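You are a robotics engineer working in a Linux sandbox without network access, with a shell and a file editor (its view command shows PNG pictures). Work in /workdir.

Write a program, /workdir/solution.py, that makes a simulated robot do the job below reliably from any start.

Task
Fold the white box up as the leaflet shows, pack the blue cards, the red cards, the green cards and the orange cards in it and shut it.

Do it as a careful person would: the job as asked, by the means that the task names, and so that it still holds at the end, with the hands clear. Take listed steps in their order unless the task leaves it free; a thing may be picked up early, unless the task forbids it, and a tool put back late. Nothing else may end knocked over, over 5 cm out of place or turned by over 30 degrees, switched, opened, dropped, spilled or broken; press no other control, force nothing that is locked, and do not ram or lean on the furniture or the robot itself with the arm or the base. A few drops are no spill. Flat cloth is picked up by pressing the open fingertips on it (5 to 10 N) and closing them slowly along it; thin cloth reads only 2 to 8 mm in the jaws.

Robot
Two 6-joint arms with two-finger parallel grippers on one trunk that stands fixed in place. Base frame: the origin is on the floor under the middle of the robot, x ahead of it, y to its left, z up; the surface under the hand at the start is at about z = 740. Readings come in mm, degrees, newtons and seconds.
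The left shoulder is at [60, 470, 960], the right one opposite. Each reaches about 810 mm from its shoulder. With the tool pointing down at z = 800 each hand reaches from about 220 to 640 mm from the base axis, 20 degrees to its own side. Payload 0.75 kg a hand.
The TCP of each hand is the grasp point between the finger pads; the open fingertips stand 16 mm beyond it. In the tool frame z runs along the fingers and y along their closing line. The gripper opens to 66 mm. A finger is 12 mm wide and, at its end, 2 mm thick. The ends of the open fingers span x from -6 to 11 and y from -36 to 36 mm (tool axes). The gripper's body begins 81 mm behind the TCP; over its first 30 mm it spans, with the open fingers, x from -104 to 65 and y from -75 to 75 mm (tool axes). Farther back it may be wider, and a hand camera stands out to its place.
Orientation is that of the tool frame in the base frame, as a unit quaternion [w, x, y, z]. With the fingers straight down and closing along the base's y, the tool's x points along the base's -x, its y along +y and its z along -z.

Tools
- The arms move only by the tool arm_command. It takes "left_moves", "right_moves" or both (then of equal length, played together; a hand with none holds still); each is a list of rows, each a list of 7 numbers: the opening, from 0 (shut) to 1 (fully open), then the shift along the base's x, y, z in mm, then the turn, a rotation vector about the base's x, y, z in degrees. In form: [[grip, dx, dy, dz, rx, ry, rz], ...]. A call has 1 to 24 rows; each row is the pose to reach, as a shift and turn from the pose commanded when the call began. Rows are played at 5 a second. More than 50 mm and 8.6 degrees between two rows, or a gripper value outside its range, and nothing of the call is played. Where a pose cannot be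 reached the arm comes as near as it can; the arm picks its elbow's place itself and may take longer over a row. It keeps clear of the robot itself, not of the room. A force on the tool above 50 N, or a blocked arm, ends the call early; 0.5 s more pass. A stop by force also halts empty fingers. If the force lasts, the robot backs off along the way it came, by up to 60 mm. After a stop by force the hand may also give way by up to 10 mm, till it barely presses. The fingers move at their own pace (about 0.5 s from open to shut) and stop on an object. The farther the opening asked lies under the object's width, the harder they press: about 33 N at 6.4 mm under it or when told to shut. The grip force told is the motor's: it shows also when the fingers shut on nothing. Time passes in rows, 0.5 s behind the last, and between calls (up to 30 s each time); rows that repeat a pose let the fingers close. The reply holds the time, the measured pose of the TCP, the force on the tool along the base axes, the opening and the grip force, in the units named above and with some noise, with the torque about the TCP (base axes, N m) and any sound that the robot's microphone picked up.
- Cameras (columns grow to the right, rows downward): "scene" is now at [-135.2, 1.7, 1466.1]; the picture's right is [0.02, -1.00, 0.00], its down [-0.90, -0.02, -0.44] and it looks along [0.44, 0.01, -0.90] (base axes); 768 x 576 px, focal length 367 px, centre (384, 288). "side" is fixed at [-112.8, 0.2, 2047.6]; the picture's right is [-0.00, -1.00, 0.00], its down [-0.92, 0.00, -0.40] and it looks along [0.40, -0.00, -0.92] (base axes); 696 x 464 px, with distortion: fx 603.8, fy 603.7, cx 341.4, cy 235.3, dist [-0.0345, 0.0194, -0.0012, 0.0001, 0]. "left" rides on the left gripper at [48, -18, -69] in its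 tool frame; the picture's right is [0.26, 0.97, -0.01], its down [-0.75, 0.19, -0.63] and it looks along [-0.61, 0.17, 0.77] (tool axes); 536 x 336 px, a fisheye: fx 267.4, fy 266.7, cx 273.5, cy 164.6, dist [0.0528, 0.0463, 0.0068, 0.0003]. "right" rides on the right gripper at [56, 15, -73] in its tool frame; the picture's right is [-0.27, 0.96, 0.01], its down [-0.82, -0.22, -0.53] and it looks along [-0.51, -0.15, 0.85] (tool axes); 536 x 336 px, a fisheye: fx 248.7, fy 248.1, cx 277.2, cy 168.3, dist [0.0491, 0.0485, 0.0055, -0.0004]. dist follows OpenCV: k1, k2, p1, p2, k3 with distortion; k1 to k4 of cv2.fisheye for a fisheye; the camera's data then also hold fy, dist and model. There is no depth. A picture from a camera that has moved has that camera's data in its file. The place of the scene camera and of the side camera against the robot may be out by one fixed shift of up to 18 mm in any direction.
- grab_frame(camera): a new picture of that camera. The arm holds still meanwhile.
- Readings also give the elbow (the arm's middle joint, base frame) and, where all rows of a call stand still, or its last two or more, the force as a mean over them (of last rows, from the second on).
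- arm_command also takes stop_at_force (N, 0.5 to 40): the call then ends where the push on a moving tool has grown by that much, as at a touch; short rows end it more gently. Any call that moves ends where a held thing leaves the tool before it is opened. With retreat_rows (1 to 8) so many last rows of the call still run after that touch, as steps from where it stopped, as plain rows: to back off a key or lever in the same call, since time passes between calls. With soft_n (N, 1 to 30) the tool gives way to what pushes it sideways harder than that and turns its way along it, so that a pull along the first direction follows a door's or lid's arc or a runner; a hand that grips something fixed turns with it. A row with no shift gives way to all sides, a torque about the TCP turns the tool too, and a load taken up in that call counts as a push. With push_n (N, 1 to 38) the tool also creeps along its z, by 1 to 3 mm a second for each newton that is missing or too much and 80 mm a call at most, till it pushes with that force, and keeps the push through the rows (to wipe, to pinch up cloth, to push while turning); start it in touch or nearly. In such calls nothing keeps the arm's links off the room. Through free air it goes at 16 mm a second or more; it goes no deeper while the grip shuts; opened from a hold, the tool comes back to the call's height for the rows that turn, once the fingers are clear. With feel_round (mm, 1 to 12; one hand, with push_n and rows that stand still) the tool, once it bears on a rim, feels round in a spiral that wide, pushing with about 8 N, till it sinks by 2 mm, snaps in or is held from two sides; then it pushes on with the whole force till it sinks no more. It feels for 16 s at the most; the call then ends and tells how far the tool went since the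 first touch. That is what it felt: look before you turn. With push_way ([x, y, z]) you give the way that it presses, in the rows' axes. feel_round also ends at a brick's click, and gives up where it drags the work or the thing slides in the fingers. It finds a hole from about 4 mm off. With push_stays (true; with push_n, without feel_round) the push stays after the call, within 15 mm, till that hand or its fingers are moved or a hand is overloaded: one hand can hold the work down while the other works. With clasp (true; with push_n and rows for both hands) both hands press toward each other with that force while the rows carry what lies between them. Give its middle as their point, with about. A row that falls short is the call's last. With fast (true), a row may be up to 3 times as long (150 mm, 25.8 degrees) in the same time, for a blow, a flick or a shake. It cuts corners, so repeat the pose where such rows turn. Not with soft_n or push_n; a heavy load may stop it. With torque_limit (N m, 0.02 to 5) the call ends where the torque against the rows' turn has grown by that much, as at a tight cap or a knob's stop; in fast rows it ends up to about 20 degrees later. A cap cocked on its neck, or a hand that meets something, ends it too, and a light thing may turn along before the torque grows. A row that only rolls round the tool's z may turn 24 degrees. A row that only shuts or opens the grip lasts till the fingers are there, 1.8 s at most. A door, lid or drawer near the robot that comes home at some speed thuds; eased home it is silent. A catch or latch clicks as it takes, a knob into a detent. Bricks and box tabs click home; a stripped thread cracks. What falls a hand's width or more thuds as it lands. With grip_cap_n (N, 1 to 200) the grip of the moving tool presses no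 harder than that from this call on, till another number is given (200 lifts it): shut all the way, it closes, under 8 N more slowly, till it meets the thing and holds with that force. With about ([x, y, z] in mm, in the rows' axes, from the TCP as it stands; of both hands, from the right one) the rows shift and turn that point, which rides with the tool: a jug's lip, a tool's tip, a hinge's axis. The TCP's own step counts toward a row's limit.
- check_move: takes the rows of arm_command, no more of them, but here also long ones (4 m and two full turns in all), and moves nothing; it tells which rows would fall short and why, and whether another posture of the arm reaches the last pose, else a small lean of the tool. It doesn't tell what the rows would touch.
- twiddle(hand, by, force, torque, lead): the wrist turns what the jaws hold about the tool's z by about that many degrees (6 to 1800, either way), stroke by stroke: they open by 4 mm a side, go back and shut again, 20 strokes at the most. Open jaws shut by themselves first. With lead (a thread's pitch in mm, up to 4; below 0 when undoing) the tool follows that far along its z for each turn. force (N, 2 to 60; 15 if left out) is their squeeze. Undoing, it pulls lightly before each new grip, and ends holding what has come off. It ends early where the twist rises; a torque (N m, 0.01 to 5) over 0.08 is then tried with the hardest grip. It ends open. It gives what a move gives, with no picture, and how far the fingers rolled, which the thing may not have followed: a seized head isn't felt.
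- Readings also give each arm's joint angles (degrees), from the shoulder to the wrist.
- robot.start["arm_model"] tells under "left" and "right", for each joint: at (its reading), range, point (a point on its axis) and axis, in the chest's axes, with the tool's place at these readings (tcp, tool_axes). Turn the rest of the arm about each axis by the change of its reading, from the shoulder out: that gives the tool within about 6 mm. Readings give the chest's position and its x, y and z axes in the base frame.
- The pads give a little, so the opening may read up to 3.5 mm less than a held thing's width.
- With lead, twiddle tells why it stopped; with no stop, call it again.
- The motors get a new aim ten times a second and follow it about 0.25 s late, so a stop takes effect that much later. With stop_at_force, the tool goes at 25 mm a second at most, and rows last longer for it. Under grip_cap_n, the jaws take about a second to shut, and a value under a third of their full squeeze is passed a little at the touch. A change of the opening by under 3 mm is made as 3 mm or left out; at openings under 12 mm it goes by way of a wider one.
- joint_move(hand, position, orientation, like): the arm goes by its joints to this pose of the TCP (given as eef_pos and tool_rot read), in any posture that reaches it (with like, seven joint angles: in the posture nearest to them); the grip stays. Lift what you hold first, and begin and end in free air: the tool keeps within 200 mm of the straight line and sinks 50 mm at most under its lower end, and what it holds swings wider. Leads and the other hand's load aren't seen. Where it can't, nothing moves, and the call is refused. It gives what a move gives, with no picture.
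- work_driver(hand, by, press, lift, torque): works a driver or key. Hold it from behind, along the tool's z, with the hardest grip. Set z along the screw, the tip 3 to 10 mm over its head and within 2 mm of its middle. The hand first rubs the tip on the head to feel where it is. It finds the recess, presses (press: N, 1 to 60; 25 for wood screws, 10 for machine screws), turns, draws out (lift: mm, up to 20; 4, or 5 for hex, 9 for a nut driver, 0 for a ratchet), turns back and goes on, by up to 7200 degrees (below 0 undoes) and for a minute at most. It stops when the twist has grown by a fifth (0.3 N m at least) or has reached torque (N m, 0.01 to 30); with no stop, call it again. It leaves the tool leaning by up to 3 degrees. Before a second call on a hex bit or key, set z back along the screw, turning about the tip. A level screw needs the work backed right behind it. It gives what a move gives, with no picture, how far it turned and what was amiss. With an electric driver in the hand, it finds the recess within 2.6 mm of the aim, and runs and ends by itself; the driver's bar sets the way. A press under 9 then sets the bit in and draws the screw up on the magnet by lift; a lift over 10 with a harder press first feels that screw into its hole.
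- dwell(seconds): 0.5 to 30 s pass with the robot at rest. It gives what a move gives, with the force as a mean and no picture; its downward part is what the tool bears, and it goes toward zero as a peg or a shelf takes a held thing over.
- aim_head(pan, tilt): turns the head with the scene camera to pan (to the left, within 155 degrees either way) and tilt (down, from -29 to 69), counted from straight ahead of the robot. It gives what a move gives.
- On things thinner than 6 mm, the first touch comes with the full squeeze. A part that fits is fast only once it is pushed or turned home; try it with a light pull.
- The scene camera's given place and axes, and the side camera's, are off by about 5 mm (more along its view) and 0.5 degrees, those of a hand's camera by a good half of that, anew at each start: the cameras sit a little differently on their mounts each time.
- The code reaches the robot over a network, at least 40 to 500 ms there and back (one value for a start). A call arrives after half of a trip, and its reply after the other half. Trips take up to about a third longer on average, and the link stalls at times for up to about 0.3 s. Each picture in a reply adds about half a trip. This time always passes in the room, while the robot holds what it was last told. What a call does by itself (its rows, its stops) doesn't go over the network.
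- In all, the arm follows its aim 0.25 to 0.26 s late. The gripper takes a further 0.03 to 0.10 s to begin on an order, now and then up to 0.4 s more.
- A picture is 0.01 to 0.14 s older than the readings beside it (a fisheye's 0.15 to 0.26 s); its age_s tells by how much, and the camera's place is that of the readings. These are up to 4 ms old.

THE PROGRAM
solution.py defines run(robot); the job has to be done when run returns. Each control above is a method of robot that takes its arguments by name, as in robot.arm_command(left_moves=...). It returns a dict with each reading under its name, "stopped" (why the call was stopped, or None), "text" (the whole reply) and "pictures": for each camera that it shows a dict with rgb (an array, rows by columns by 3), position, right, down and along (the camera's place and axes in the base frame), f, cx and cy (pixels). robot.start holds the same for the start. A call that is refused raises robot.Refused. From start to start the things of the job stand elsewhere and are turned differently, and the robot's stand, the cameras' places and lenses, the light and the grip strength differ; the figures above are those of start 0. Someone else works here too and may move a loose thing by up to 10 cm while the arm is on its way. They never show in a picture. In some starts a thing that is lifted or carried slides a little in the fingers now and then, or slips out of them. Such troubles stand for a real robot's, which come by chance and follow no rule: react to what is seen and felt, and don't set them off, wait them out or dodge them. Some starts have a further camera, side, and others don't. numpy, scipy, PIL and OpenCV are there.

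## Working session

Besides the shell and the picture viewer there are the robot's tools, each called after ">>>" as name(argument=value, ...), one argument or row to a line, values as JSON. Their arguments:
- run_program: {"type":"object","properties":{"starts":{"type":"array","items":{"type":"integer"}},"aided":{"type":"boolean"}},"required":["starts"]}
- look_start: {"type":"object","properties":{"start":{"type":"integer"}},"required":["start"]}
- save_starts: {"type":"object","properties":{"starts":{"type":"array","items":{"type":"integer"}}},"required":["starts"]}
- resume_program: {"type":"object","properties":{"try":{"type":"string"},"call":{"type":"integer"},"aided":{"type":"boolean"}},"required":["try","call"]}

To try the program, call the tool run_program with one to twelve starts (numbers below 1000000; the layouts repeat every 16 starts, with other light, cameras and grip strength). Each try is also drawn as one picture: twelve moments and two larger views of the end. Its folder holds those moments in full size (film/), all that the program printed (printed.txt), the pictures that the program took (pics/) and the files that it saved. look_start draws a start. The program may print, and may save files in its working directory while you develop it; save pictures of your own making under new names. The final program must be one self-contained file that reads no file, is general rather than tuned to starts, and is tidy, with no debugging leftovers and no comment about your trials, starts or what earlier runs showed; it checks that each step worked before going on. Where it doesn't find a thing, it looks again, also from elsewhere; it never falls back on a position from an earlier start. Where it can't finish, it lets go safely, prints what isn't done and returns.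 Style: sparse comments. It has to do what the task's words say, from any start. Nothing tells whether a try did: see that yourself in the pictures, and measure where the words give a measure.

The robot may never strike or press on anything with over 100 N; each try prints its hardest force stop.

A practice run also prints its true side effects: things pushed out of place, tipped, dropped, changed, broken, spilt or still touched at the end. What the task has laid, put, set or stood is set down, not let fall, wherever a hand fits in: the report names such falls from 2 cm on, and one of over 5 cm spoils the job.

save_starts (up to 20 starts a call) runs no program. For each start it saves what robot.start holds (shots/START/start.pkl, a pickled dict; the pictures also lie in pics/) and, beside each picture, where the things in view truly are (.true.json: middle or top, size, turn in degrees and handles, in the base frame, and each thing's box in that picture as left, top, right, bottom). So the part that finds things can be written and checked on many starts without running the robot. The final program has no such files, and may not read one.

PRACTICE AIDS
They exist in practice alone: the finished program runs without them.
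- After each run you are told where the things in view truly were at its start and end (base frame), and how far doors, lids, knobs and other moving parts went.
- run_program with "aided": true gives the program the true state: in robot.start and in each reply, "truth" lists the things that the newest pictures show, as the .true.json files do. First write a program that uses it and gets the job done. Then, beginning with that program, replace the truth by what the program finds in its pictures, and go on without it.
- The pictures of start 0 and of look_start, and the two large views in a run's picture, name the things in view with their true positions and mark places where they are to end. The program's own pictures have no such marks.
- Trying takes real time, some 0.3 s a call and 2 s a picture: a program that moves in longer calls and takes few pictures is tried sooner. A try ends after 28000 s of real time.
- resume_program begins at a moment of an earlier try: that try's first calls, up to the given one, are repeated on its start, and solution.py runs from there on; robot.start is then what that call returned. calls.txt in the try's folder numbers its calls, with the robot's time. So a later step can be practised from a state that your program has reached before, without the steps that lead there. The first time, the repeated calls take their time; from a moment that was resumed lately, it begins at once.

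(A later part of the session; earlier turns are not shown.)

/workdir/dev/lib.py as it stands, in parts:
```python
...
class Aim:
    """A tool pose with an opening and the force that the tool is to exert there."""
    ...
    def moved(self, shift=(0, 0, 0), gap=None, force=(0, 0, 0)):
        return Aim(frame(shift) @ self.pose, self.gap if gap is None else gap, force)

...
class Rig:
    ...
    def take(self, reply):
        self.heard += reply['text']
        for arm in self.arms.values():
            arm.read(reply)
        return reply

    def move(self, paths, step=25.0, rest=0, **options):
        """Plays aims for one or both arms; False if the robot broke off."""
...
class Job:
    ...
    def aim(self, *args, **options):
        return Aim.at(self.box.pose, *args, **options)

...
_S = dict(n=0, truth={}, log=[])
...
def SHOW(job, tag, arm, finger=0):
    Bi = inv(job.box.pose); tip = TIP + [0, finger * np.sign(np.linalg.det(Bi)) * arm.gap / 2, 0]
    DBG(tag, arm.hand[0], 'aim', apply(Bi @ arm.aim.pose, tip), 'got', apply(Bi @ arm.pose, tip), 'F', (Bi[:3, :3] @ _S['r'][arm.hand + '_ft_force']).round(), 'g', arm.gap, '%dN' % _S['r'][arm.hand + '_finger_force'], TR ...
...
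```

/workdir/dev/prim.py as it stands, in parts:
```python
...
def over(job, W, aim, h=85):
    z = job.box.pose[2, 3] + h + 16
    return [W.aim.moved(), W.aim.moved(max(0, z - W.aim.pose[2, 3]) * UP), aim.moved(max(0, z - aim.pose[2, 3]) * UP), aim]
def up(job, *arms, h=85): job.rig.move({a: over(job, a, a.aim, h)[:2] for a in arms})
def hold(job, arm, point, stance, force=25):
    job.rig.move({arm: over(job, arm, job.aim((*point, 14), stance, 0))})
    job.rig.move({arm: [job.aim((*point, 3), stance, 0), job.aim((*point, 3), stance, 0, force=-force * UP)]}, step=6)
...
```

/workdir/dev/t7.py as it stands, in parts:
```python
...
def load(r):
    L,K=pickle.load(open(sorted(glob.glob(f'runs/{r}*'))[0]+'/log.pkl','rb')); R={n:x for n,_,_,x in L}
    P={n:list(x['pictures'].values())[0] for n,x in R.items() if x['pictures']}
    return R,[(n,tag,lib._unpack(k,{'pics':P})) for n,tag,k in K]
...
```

View /workdir/pics/a.png

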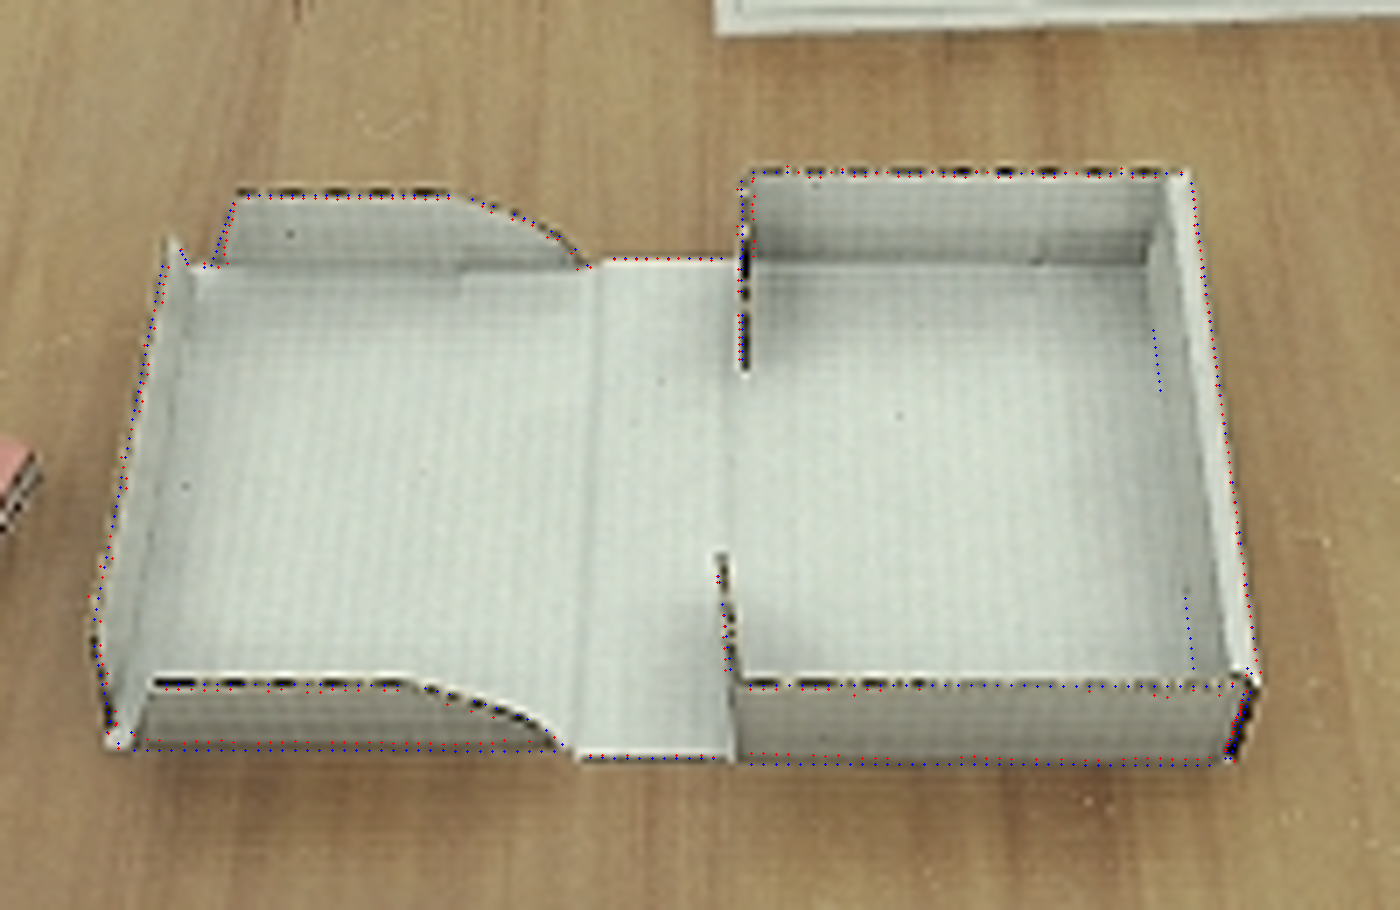

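```bash
cd /workdir && for r in 020 026 027 028; do sed 's/  */ /g; s/| T.*t0//' runs/${r}_start0/log.txt | grep -v CKPT | cut -c1-170 | head -17; done
```

```text
131 0 r aim [ -0. -184. -0.2] got [ -1.3 -184.1 -0.6] F [ -8. -22. 2.] g 66.0  Lbe=91 Lfe=86 Lside=65 Rbe=92 Rfe=92 Rside=65
132 2 r aim [ -0. -183.9 5.7] got [ -0.4 -183.5 3.4] F [ -0. -20. -5.] g 66.0  front=2
133 4 r aim [ -0. -183.3 11.5] got [ -0.5 -183.1 9.5] F [ -2. -18. -4.] g 66.0  inner=2 top=3
134 6 r aim [ 0. -182.2 17.3] got [ -0.2 -181.9 16.2] F [ -2. -18. -2.] g 66.0  inner=6 top=7
135 8 r aim [ 0. -180.6 22.9] got [ -0.1 -179.3 23. ] F [ -4. -19. -1.] g 66.0  inner=11 top=11
136 10 r aim [ -0. -178.5 28.3] got [ -0.1 -175.5 29.8] F [ -2. -17. 0.] g 66.0  inner=15 top=17
137 12 r aim [ 0. -175.9 33.6] got [ -0.3 -165.7 39.9] F [ -5. -16. 6.] g 65.7  front=-0 inner=17 top=34
139 14 r aim [ 0. -172.6 38.6] got [ -0.7 -156.2 46.7] F [ -1. -11. 6.] g 65.1  top=47
140 16 r aim [ 0. -169.1 43.3] got [ -0.5 -153.7 48.4] F [ 2. -8. 1.] g 64.8  top=50
141 18 r aim [ -0. -165. 47.7] got [ -6.3 -144.1 50.7] F [-1. -2. -2.] g 63.9  inner=3 top=23
142 20 r aim [ -0. -160.9 51.6] got [ -12.5 -136.5 53. ] F [-3. -2. -0.] g 63.9  
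143 22 r aim [ -0. -156.6 55.1] got [ -12.3 -136.2 55.4] F [-3. -3. -1.] g 63.9  
144 24 r aim [ -0. -152. 58.3] got [ -12.7 -135.2 56.4] F [-4. -4. 1.] g 63.9  
146 26 r aim [ -0. -147.2 60.9] got [ -12.8 -134.9 55.4] F [-4. -5. 2.] g 63.9  
147 28 r aim [ 0. -142.2 63.1] got [ -14.3 -135.8 49.1] F [-4. -4. 1.] g 63.9  
148 30 r aim [ -0. -137.2 64.8] got [ -14.2 -135.1 48.5] F [-5. -5. 1.] g 63.9  
180 near in l aim [-106.5 25. 4.9] got [-110. 23.4 5.1] F [ 2. -5. 22.] g 2.4  front=47 inner=4 Lbe=84 Lfe=92 Lside=89 Rfe=92 Rside=65 top=32
183 r0 r aim [ 80.2 -115. 64.8] got [ 82. -116.3 66.1] F [-9. -4. 1.] g 63.6  front=54 top=34
185 r0 r aim [ 80.2 -88. 75.8] got [ 82.7 -90.9 78.3] F [-10. -5. 2.] g 63.6  front=69 top=41
187 r50 r aim [ 80.2 -56.3 73. ] got [ 82.5 -59.5 73.6] F [-10. -8. 1.] g 63.6  front=90 Rbe=92 Rfe=105 top=44
189 r68 r aim [ 80. -52.5 66.6] got [ 82.4 -54. 68.6] F [-10. -7. 5.] g 63.9  inner=7 Rfe=113 top=52
191 in r aim [ 48.2 -50.5 66.6] got [ 52.3 -53.3 68.4] F [11. 3. 0.] g 63.6  front=88 Rfe=92 Rside=86 top=56
193 r88 r aim [ 48.2 -47.6 55.5] got [ 51.7 -47.9 57.8] F [-3. -5. 7.] g 63.6  front=90 inner=11 Rfe=95 top=73
195 sw1 r aim [ 69.9 -47.6 55.6] got [ 62.2 -43.2 55.9] F [-12. -6. 4.] g 64.2  Rfe=97 top=76
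197 sw2 r aim [ 75.9 -47.5 54.5] got [ 71.1 -44.4 55.4] F [5. 4. 1.] g 64.2  top=75
199 sw3 r aim [ 65. -49.6 53.6] got [ 71.1 -52.7 57.3] F [ 7. 2. -0.] g 63.9  front=87 Rfe=94 top=73
201 sw4 r aim [ 50. -49.3 53.8] got [ 57.8 -54.1 57.4] F [8. 2. 1.] g 40.5  front=85 top=75
203 roll105 r aim [ 50. -50.2 44. ] got [ 57.6 -53.4 45.6] F [ 1. -1. 8.] g 38.4  inner=16 Rside=90 top=92
205 roll120 r aim [ 50. -52.3 36.7] got [ 57.5 -54.8 40.4] F [-0. 2. 9.] g 36.3  inner=31 Lfe=89 Rfe=90 top=89
207 roll135 r aim [ 50. -56.4 30.5] got [ 56.8 -58.2 34.6] F [-0. 1. 7.] g 31.5  front=87 inner=48
209 roll150 r aim [ 50. -61.5 26.1] got [ 56.1 -62.1 30.3] F [-2. 0. 5.] g 26.1  top=96
211 roll165 r aim [ 50. -67.7 23.6] got [ 55.6 -67.1 28.3] F [-3. -1. 4.] g 18.9  front=89 inner=59
213 roll180 r aim [ 50. -70.4 23. ] got [ 55.6 -69.2 28. ] F [-4. -6. 3.] g 16.2  inner=65
203 roll r aim [ 40. -54.8 28.7] got [ 55.4 -59.4 35.8] F [3. 3. 7.] g 34.2  front=87 inner=46 Lbe=84 Lfe=89 Lside=90 Rbe=92 Rfe=89 Rside=90 top=87
205 low r aim [ 20. -84.1 6. ] got [ 24.7 -84.3 7.5] F [ 1. -1. 4.] g 36.3  front=88 inner=50 top=95
206 !! stopped in row 4 (right hand): the held thing left the tool; the commanded pose is now the measured one ['stopped in row 4 (right hand): the held thing left the to
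207 28 r aim [ 20. -83.8 6. ] got [ 24.3 -84.1 6.1] F [ 0. 0. -2.] g 27.6  inner=62
207 3.6
209 22 r aim [ 20. -85.3 6. ] got [ 24.5 -83.4 5.3] F [ 4. 4. -0.] g 24.6  inner=67
209 13.2
211 16 r aim [ 20. -85.4 6. ] got [ 25.3 -82.9 5.2] F [4. 4. 0.] g 18.9  inner=89 Rside=88 top=79
211 15.4
213 10 r aim [ 20. -84.2 6. ] got [ 25.9 -82.6 5.2] F [ 3. 3. -1.] g 10.5  front=90 inner=108 top=70
213 3.5
215 0 r aim [ 20. -83.2 6. ] got [ 26.1 -82.3 5.1] F [3. 2. 0.] g 8.4  
215 23.5
217 open r aim [ 20. -28.2 8. ] got [ 23.1 -28.7 2.2] F [-6. -7. 3.] g 59.7  
217 up r aim [ 24. -78. 30.] got [ 26.3 -77.8 22.7] F [ 0. 0. -4.] g 14.4 0N  front=90 inner=109 Lbe=84 Lfe=90 Lside=90 Rbe=92 Rside=88 top=70
218 shut r aim [ 24. -78. 30.] got [ 26.4 -78.1 23.5] F [-1. 0. 1.] g 8.4 23N  
219 8 r aim [ 24. -78. 28.] got [ 26.3 -78.2 23.1] F [-4. -3. 6.] g 8.4 23N  
220 16 r aim [ 24. -78. 26.] got [ 26.5 -78.2 22.9] F [-8. -5. 23.] g 8.4 23N  top=71
221 22 r aim [ 24. -78. 23.] got [ 26.9 -78.2 21.7] F [-4. -3. 30.] g 8.4 23N  inner=101 top=79
222 !! None ['heard: click, click']
222 28 r aim [ 24. -78. 20.] got [ 27.1 -77.8 21. ] F [-6. -5. 36.] g 8.4 23N  
224 open r aim [ 24. -78. 22.] got [ 28.2 -76.9 19.9] F [1. 1. 0.] g 40.5 0N  
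```

```bash
cd /workdir && head -8 runs/029_start0/log.txt | cut -c1-260; python3 - <<'E'
import pickle,numpy as np
np.set_printoptions(precision=1,suppress=True,linewidth=200)
L,_=pickle.load(open('runs/027_start0/log.pkl','rb'))
for n,name,kw,r in L[2:8]:
    print(n,name,[np.array(v)[-1] for v in kw.values() if isinstance(v,list)],r['time'],r['left_eef_pos'],r['left_ft_force'],r['right_eef_pos'],r['right_ft_force'],r['right_finger_gap'],r['right_finger_force'])
    if r['stopped']: print(np.array(kw['right_moves'])*[66,1,1,1,1,1,1])
E
```

```text
228 before l aim [-114.2   43.4   87.5] got [-100.    18.6  129.2] F [-1.  0. -4.] g 40.2 0N | T [423, -101, 742] y-3 t0 front=90 inner=100 Lbe=84 Lfe=90 Lside=90 Rbe=92 Rside=89 top=79
229 after l aim [-114.2   43.4   87.5] got [-110.2   35.4  106.2] F [ 1. -4.  1.] g 40.2 0N | T [423, -101, 742] y-3 t0 
229 347.3
230 moved l aim [-114.2   43.2  107.5] got [-114.6   42.3  107.9] F [ 0. -1. -4.] g 40.2 0N | T [423, -101, 742] y-3 t0 
230 before r aim [ 12.8 -63.8  84.7] got [ 15.3 -64.4  78.6] F [-0. -0. -4.] g 40.5 0N | T [423, -101, 742] y-3 t0 
231 after r aim [ 12.8 -63.8  84.7] got [ 14.5 -63.3  86.1] F [ 2.  2. -3.] g 40.5 0N | T [423, -101, 742] y-3 t0 
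231 349.0
232 moved r aim [ 12.8 -63.9 104.7] got [ 13.9 -63.7 105.2] F [-0.  0. -3.] g 40.5 0N | T [423, -101, 742] y-3 t0 
204 arm_command [array([  0.5, -21.2,  22. , -13.9,  -8.8,  -0. ,   0.6])] 320.9 [312.0, -43.1, 763.6] [-0.7, -1.1, 21.6] [438.0, -157.3, 764.9] [0.6, -0.6, 4.2] 36.3 2.0Traceback (most recent call last):
  File "<stdin>", line 5, in <module>
KeyError: 'time'
```

```bash
cd /workdir && cat > dev/e23.py <<'E'
def main(job, resumed):
    rig = job.rig; L, F = job.lid_arm, job.front_arm
    for mode in ('force', 'left'):
        hold(job, L, (0, 150), (0, 25, 0), 25)
        if mode == 'force':
            rig.move({F: over(job, F, job.aim((0, 0, 15), (0, -10, 0), 0))}); SHOW(job, 'pre', F); SHOW(job, 'pre', L); before = {a: a.reading for a in (L, F)}
            rig.move({F: [job.aim((0, 0, -40), (0, -10, 0), 0)], L: [L.aim]}, step=5, stop_at_force=12)
        else:
            rig.move({F: over(job, F, job.aim((0, -78, 40), (0, 0, 0), 30))}); rig.move({F: [F.aim.moved(gap=7)]}, rest=3); SHOW(job, 'pre', F); SHOW(job, 'pre', L); before = {a: a.reading for a in (L, F)}
            rig.move({F: [job.aim((0, -78, 90), (0, 0, 0), 7)]}, step=4, grip_cap_n=3)
        SHOW(job, 'stop', F); SHOW(job, 'stop', L); after = {a: a.reading for a in (L, F)}
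        rig.take(rig.robot.dwell(seconds=1)); SHOW(job, 'dwell', F); SHOW(job, 'dwell', L)
        for k in range(2):
            rig.take(rig.robot.arm_command(left_moves=[[0] * 7] * 3, right_moves=[[0] * 7] * 3)); SHOW(job, 'zero', F); SHOW(job, 'zero', L)
        for a in (L, F): a.command = after[a]; a.aim = Aim(a.pose, 0); a.q = a.measured + a.offset
        up(job, L, F, h=100); SHOW(job, 'up', F); SHOW(job, 'up', L)
        for a in (L, F):
            x, y, z, w = Rotation.from_matrix(a.command[:3, :3]).as_quat()
            rig.take(rig.robot.joint_move(hand=a.hand, position=a.command[:3, 3].tolist(), orientation=[w, x, y, z], like=_S['r'][a.hand + '_joint angles']))
        up(job, L, F, h=120); SHOW(job, 'sync', F); SHOW(job, 'sync', L)
E
./build e23 031:flap
```

```text
resume runs/031_start0 call 295
```

>>> resume_program(
  try="031_start0",
  call=295,
  aided=true,
)

```text
start 0: the program ran to its end; ended at 476 s after 4 calls; force stops 1, the hardest at 50 N; side effects: none; picture: runs/038_start0/film.png
truly, at the start (base frame, mm): white box middle [396.0, -119.0, 742.0], turned -13.0 degrees; blue cards middle [296.0, -354.0, 750.0], turned 15.0 degrees; white box inside top [396.0, -117.0, 743.0], turned -13.0 degrees; red cards middle [373.0, 264.0, 750.0], turned -36.0 degrees; green cards middle [515.0, -391.0, 750.0], turned -160.0 degrees; orange cards middle [445.0, 348.0, 750.0], turned 169.0 degrees; white box right front ear middle [498.0, -254.0, 742.0], turned to -0.0 degrees (shut 90.0, open 0.0); white box wall top middle [365.0, -250.0, 742.0], turned to -0.0 degrees (shut 90.0, open 0.0); white box inner wall middle [358.0, -276.0, 742.0], turned to -0.0 degrees (shut 90.0, open 0.0); white box front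 wall middle [371.0, -222.0, 742.0], turned to -0.0 degrees (shut 90.0, open 0.0); white box left lid wing middle [327.0, 114.0, 742.0], turned to 0.0 degrees (shut 90.0, open 0.0); white box left back ear middle [293.0, 14.0, 742.0], turned to 0.0 degrees (shut 90.0, open 0.0); white box right side middle [523.0, -149.0, 742.0], turned to 0.0 degrees (shut 90.0, open 0.0); white box lid middle [444.0, 83.0, 742.0], turned to 0.0 degrees (shut 90.0, open 0.0); white box back wall middle [420.0, -16.0, 742.0], turned to -0.0 degrees (shut 90.0, open 0.0); white box lid flap middle [466.0, 177.0, 742.0], turned to 0.0 degrees (shut 90.0, open 0.0)
truly, at the end (base frame, mm): white box middle [401.0, -172.0, 742.0], turned -1.0 degrees; blue cards middle [296.0, -354.0, 750.0], turned 15.0 degrees; white box inside top [401.0, -170.0, 743.0], turned -1.0 degrees; red cards middle [374.0, 286.0, 750.0], turned -19.0 degrees; green cards middle [515.0, -391.0, 750.0], turned -160.0 degrees; orange cards middle [445.0, 348.0, 750.0], turned 169.0 degrees; white box lid middle [403.0, 35.0, 742.0], turned to 0.0 degrees (shut 90.0, open 0.0); white box back wall middle [402.0, -66.0, 742.0], turned to -0.0 degrees (shut 90.0, open 0.0); white box right back ear middle [481.0, -95.0, 767.0], turned to 92.0 degrees (shut 90.0, open 0.0); white box left back ear middle [322.0, -90.0, 767.0], turned to 83.7 degrees (shut 90.0, open 0.0); white box right lid wing middle [505.0, 38.0, 761.0], turned to 89.1 degrees (shut 90.0, open 0.0); white box left lid wing middle [300.0, 39.0, 761.0], turned to 88.8 degrees (shut 90.0, open 0.0); white box lid flap middle [404.0, 112.0, 762.0], turned to 89.3 degrees (shut 90.0, open 0.0); white box right side middle [508.0, -173.0, 767.0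], turned to 88.7 degrees (shut 90.0, open 0.0); white box left side middle [294.0, -171.0, 767.0], turned to 89.4 degrees (shut 90.0, open 0.0); white box wall top middle [400.0, -250.0, 792.0], turned to 78.9 degrees (shut 90.0, open 0.0)
truly, parts that move: white box right front ear turns from 90 (shut) to 0 (open) degrees: -0 at the start, -0 to -0 on the way, -0 at the end; white box wall top turns from 90 (shut) to 0 (open) degrees: -0 at the start, -0 to 78.9 on the way, 78.9 at the end; white box inner wall turns from 90 (shut) to 0 (open) degrees: -0 at the start, -0 to -0 on the way, -0 at the end; white box front wall turns from 90 (shut) to 0 (open) degrees: -0 at the start, -0 to -0 on the way, -0 at the end; white box left lid wing turns from 90 (shut) to 0 (open) degrees: 0 at the start, 0 to 88.8 on the way, 88.8 at the end; white box left back ear turns from 90 (shut) to 0 (open) degrees: 0 at the start, 0 to 83.7 on the way, 83.7 at the end; white box right side turns from 90 (shut) to 0 (open) degrees: 0 at the start, 0 to 88.7 on the way, 88.7 at the end; white box lid turns from 90 (shut) to 0 (open) degrees: 0 at the start, 0 to 0 on the way, 0 at the end
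EXC
```

```bash
cd /workdir && ./lg | sed 's/  */ /g; s/| T.*//' | cut -c1-200
```

```text
runs/038_start0 00:11
298 !! stopped in row 5 (left hand): the force on the tool passed its limit at 50 N (the readings are from after the stop); the commanded pose is now the measured one []
298 pre r aim [-0. -0. 15.] got [ -0.9 123.6 70.2] F [-4. -4. 1.] g 0.0 25N 
298 pre l aim [ 0. 150. 3.] got [ 5. 150.9 6.9] F [-1. 1. 2.] g 0.0 0N 
298 n main(job, RESUME and RESUME[0]) line 996, in main rig.move({F: [job.aim((0, 0, -40), (0, -10, 0), 0)], L: [L.aim]}, step=5, stop_at_force=12) line 671, in move if self.take(self.robot.arm_comman
```

```bash
cd /workdir && sed -i "s/^    for mode in/    rig.move({F: [job.aim((0, -40, 100), (0, -10, 0), 0)]})\n    for mode in/" dev/e23.py && ./build e23 031:flap && ./dry 2>&1 | grep -v '^ ' | head
```

```text
resume runs/031_start0 call 295
8 ['l', 'r'] main:16>up:0 {'row': 182}
Traceback (most recent call last):
KeyError: 'r'
```

>>> resume_program(
  try="031_start0",
  call=295,
)

```text
start 0: the program ran to its end; ended at 514 s after 24 calls; force stops 0; side effects: cardbox front is still touched; cardbox inner is still touched; picture: runs/039_start0/film.png
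truly, at the start (base frame, mm): white box middle [396.0, -119.0, 742.0], turned -13.0 degrees; blue cards middle [296.0, -354.0, 750.0], turned 15.0 degrees; white box inside top [396.0, -117.0, 743.0], turned -13.0 degrees; red cards middle [373.0, 264.0, 750.0], turned -36.0 degrees; green cards middle [515.0, -391.0, 750.0], turned -160.0 degrees; orange cards middle [445.0, 348.0, 750.0], turned 169.0 degrees; white box right front ear middle [498.0, -254.0, 742.0], turned to -0.0 degrees (shut 90.0, open 0.0); white box wall top middle [365.0, -250.0, 742.0], turned to -0.0 degrees (shut 90.0, open 0.0); white box inner wall middle [358.0, -276.0, 742.0], turned to -0.0 degrees (shut 90.0, open 0.0); white box front wall middle [371.0, -222.0, 742.0], turned to -0.0 degrees (shut 90.0, open 0.0); white box left lid wing middle [327.0, 114.0, 742.0], turned to 0.0 degrees (shut 90.0, open 0.0); white box left back ear middle [293.0, 14.0, 742.0], turned to 0.0 degrees (shut 90.0, open 0.0); white box right side middle [523.0, -149.0, 742.0], turned to 0.0 degrees (shut 90.0, open 0.0); white box lid middle [444.0, 83.0, 742.0], turned to 0.0 degrees (shut 90.0, open 0.0); white box back wall middle [420.0, -16.0, 742.0], turned to -0.0 degrees (shut 90.0, open 0.0); white box lid flap middle [466.0, 177.0, 742.0], turned to 0.0 degrees (shut 90.0, open 0.0)
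truly, at the end (base frame, mm): white box middle [401.0, -176.0, 806.0], turned -1.0 degrees; blue cards middle [296.0, -354.0, 750.0], turned 15.0 degrees; white box inside top [401.0, -174.0, 807.0], turned -1.0 degrees; red cards middle [374.0, 286.0, 750.0], turned -19.0 degrees; green cards middle [515.0, -391.0, 750.0], turned -160.0 degrees; orange cards middle [445.0, 348.0, 750.0], turned 169.0 degrees; white box wall top middle [400.0, -239.0, 874.0], turned to 78.7 degrees (shut 90.0, open 0.0); white box inner wall middle [400.0, -242.0, 850.0], turned to 100.3 degrees (shut 90.0, open 0.0); white box front wall middle [400.0, -249.0, 850.0], turned to 89.6 degrees (shut 90.0, open 0.0); white box back wall middle [404.0, -73.0, 779.0], turned to -0.4 degrees (shut 90.0, open 0.0); white box left back ear middle [324.0, -89.0, 809.0], turned to 83.6 degrees (shut 90.0, open 0.0); white box lid middle [406.0, 25.0, 757.0], turned to 3.8 degrees (shut 90.0, open 0.0); white box right back ear middle [483.0, -96.0, 810.0], turned to 91.6 degrees (shut 90.0, open 0.0); white box right side middle [509.0, -172.0, 829.0], turned to 88.7 degrees (shut 90.0, open 0.0); white box left side middle [295.0, -167.0, 830.0], turned to 89.4 degrees (shut 90.0, open 0.0); white box left lid wing middle [303.0, 34.0, 775.0], turned to 88.7 degrees (shut 90.0, open 0.0)
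truly, parts that move: white box right front ear turns from 90 (shut) to 0 (open) degrees: -0 at the start, -0 to 89.9 on the way, 89.6 at the end; white box wall top turns from 90 (shut) to 0 (open) degrees: -0 at the start, -0 to 79 on the way, 78.7 at the end; white box inner wall turns from 90 (shut) to 0 (open) degrees: -0 at the start, -0 to 101.4 on the way, 100.3 at the end; white box front wall turns from 90 (shut) to 0 (open) degrees: -0 at the start, -0 to 90 on the way, 89.6 at the end; white box left lid wing turns from 90 (shut) to 0 (open) degrees: 0 at the start, 0 to 88.8 on the way, 88.7 at the end; white box left back ear turns from 90 (shut) to 0 (open) degrees: 0 at the start, 0 to 83.7 on the way, 83.6 at the end; white box right side turns from 90 (shut) to 0 (open) degrees: 0 at the start, 0 to 88.7 on the way, 88.7 at the end; white box lid turns from 90 (shut) to 0 (open) degrees: 0 at the start, 0 to 14.4 on the way, 3.8 at the end
```

```bash
cd /workdir && ./lg | sed 's/  */ /g; s/| T.*//' | cut -c1-200
```

```text
runs/039_start0 00:12
299 pre r aim [-0. -0. 15.] got [-1.5 0.8 15.7] F [1. 0. 2.] g 0.0 25N 
299 pre l aim [ 0. 150. 3.] got [ -1.2 150. 3.5] F [-0. 2. 26.] g 0.0 24N 
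300 !! stopped in row 5 (right hand): the force on the tool changed by as much as was asked; the commanded pose now lies on the row's line, as far along as the tool got []
300 stop r aim [ 0. -0. -40.] got [-2.1 0.5 3. ] F [ 0. -0. 4.] g 0.0 25N 
300 stop l aim [ 0. 150. 3.] got [ -1.1 150. 4. ] F [-2. 3. 5.] g 0.0 24N 
301 dwell r aim [ 0. -0. -40.] got [-2.1 0.4 3. ] F [-1. 0. 3.] g 0.0 25N 
301 dwell l aim [ 0. 150. 3.] got [ -1.1 149.9 4.1] F [-2. 4. 5.] g 0.0 24N 
302 zero r aim [ 0. -0. -40.] got [-2.1 0.5 3. ] F [ 0. -1. 4.] g 0.0 26N 
302 zero l aim [ 0. 150. 3.] got [ -1.1 149.9 4.1] F [-2. 4. 5.] g 0.0 23N 
303 zero r aim [ 0. -0. -40.] got [-2.1 0.5 3. ] F [-0. 0. 3.] g 0.0 26N 
303 zero l aim [ 0. 150. 3.] got [ -1.1 149.9 4.1] F [-1. 3. 5.] g 0.0 23N 
304 up r aim [ -2.3 -0. 100.2] got [ 2.9 4.1 109.9] F [-0. -0. -4.] g 0.0 25N 
304 up l aim [ -1.3 149.4 102.4] got [ 3.3 143.7 114.8] F [-0. 1. -4.] g 0.0 23N 
307 sync r aim [ -2.3 -0.1 120.2] got [ -1.5 1.9 121.3] F [ 1. 0. -4.] g 0.0 26N 
307 sync l aim [ -1.3 149.2 122.4] got [ -1.1 148.8 121.3] F [-0. 1. -4.] g 0.0 24N 
311 pre r aim [ 0. -78. 40.] got [ 0.2 -79.1 37.9] F [1. 1. 7.] g 9.0 11N 
311 pre l aim [ 0. 150. 3.] got [ 0.1 148.3 3.5] F [ 6. -6. 24.] g 0.0 23N 
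312 stop r aim [ -0. -78. 90.] got [ -2.6 -63.8 88.4] F [ 3. 10. -11.] g 12.3 5N 
312 stop l aim [ 0. 150. 3.] got [ -0.8 147. 3.6] F [ 5. -7. 21.] g 0.0 23N 
313 dwell r aim [ -0. -78. 90.] got [ -2.6 -63.8 88.5] F [ 4. 11. -11.] g 12.3 4N 
313 dwell l aim [ 0. 150. 3.] got [ -0.8 146.9 3.6] F [ 5. -6. 22.] g 0.0 23N 
314 zero r aim [ -0. -78. 90.] got [ -2.8 -63.8 88.5] F [ 5. 10. -11.] g 12.3 4N 
314 zero l aim [ 0. 150. 3.] got [ -0.8 146.9 3.6] F [ 6. -7. 21.] g 0.0 23N 
315 zero r aim [ -0. -78. 90.] got [ -2.8 -63.8 88.5] F [ 4. 10. -11.] g 12.3 5N 
315 zero l aim [ 0. 150. 3.] got [ -0.8 146.9 3.6] F [ 5. -6. 21.] g 0.0 23N 
316 up r aim [ -2.9 -63.9 99.6] got [ 9.3 -72.5 118.9] F [ 1. 1. -5.] g 13.5 1N 
316 up l aim [ -1. 146.4 102.4] got [-20. 163.3 68.9] F [ 1. -1. -4.] g 0.0 24N 
319 sync r aim [ -2.9 -64. 119.6] got [ -1.2 -67.4 120.1] F [-0. 1. -5.] g 12.3 2N 
319 sync l aim [ -1. 146.2 122.4] got [ -4.9 143.1 120.7] F [ 0. 2. -4.] g 0.0 23N 
```

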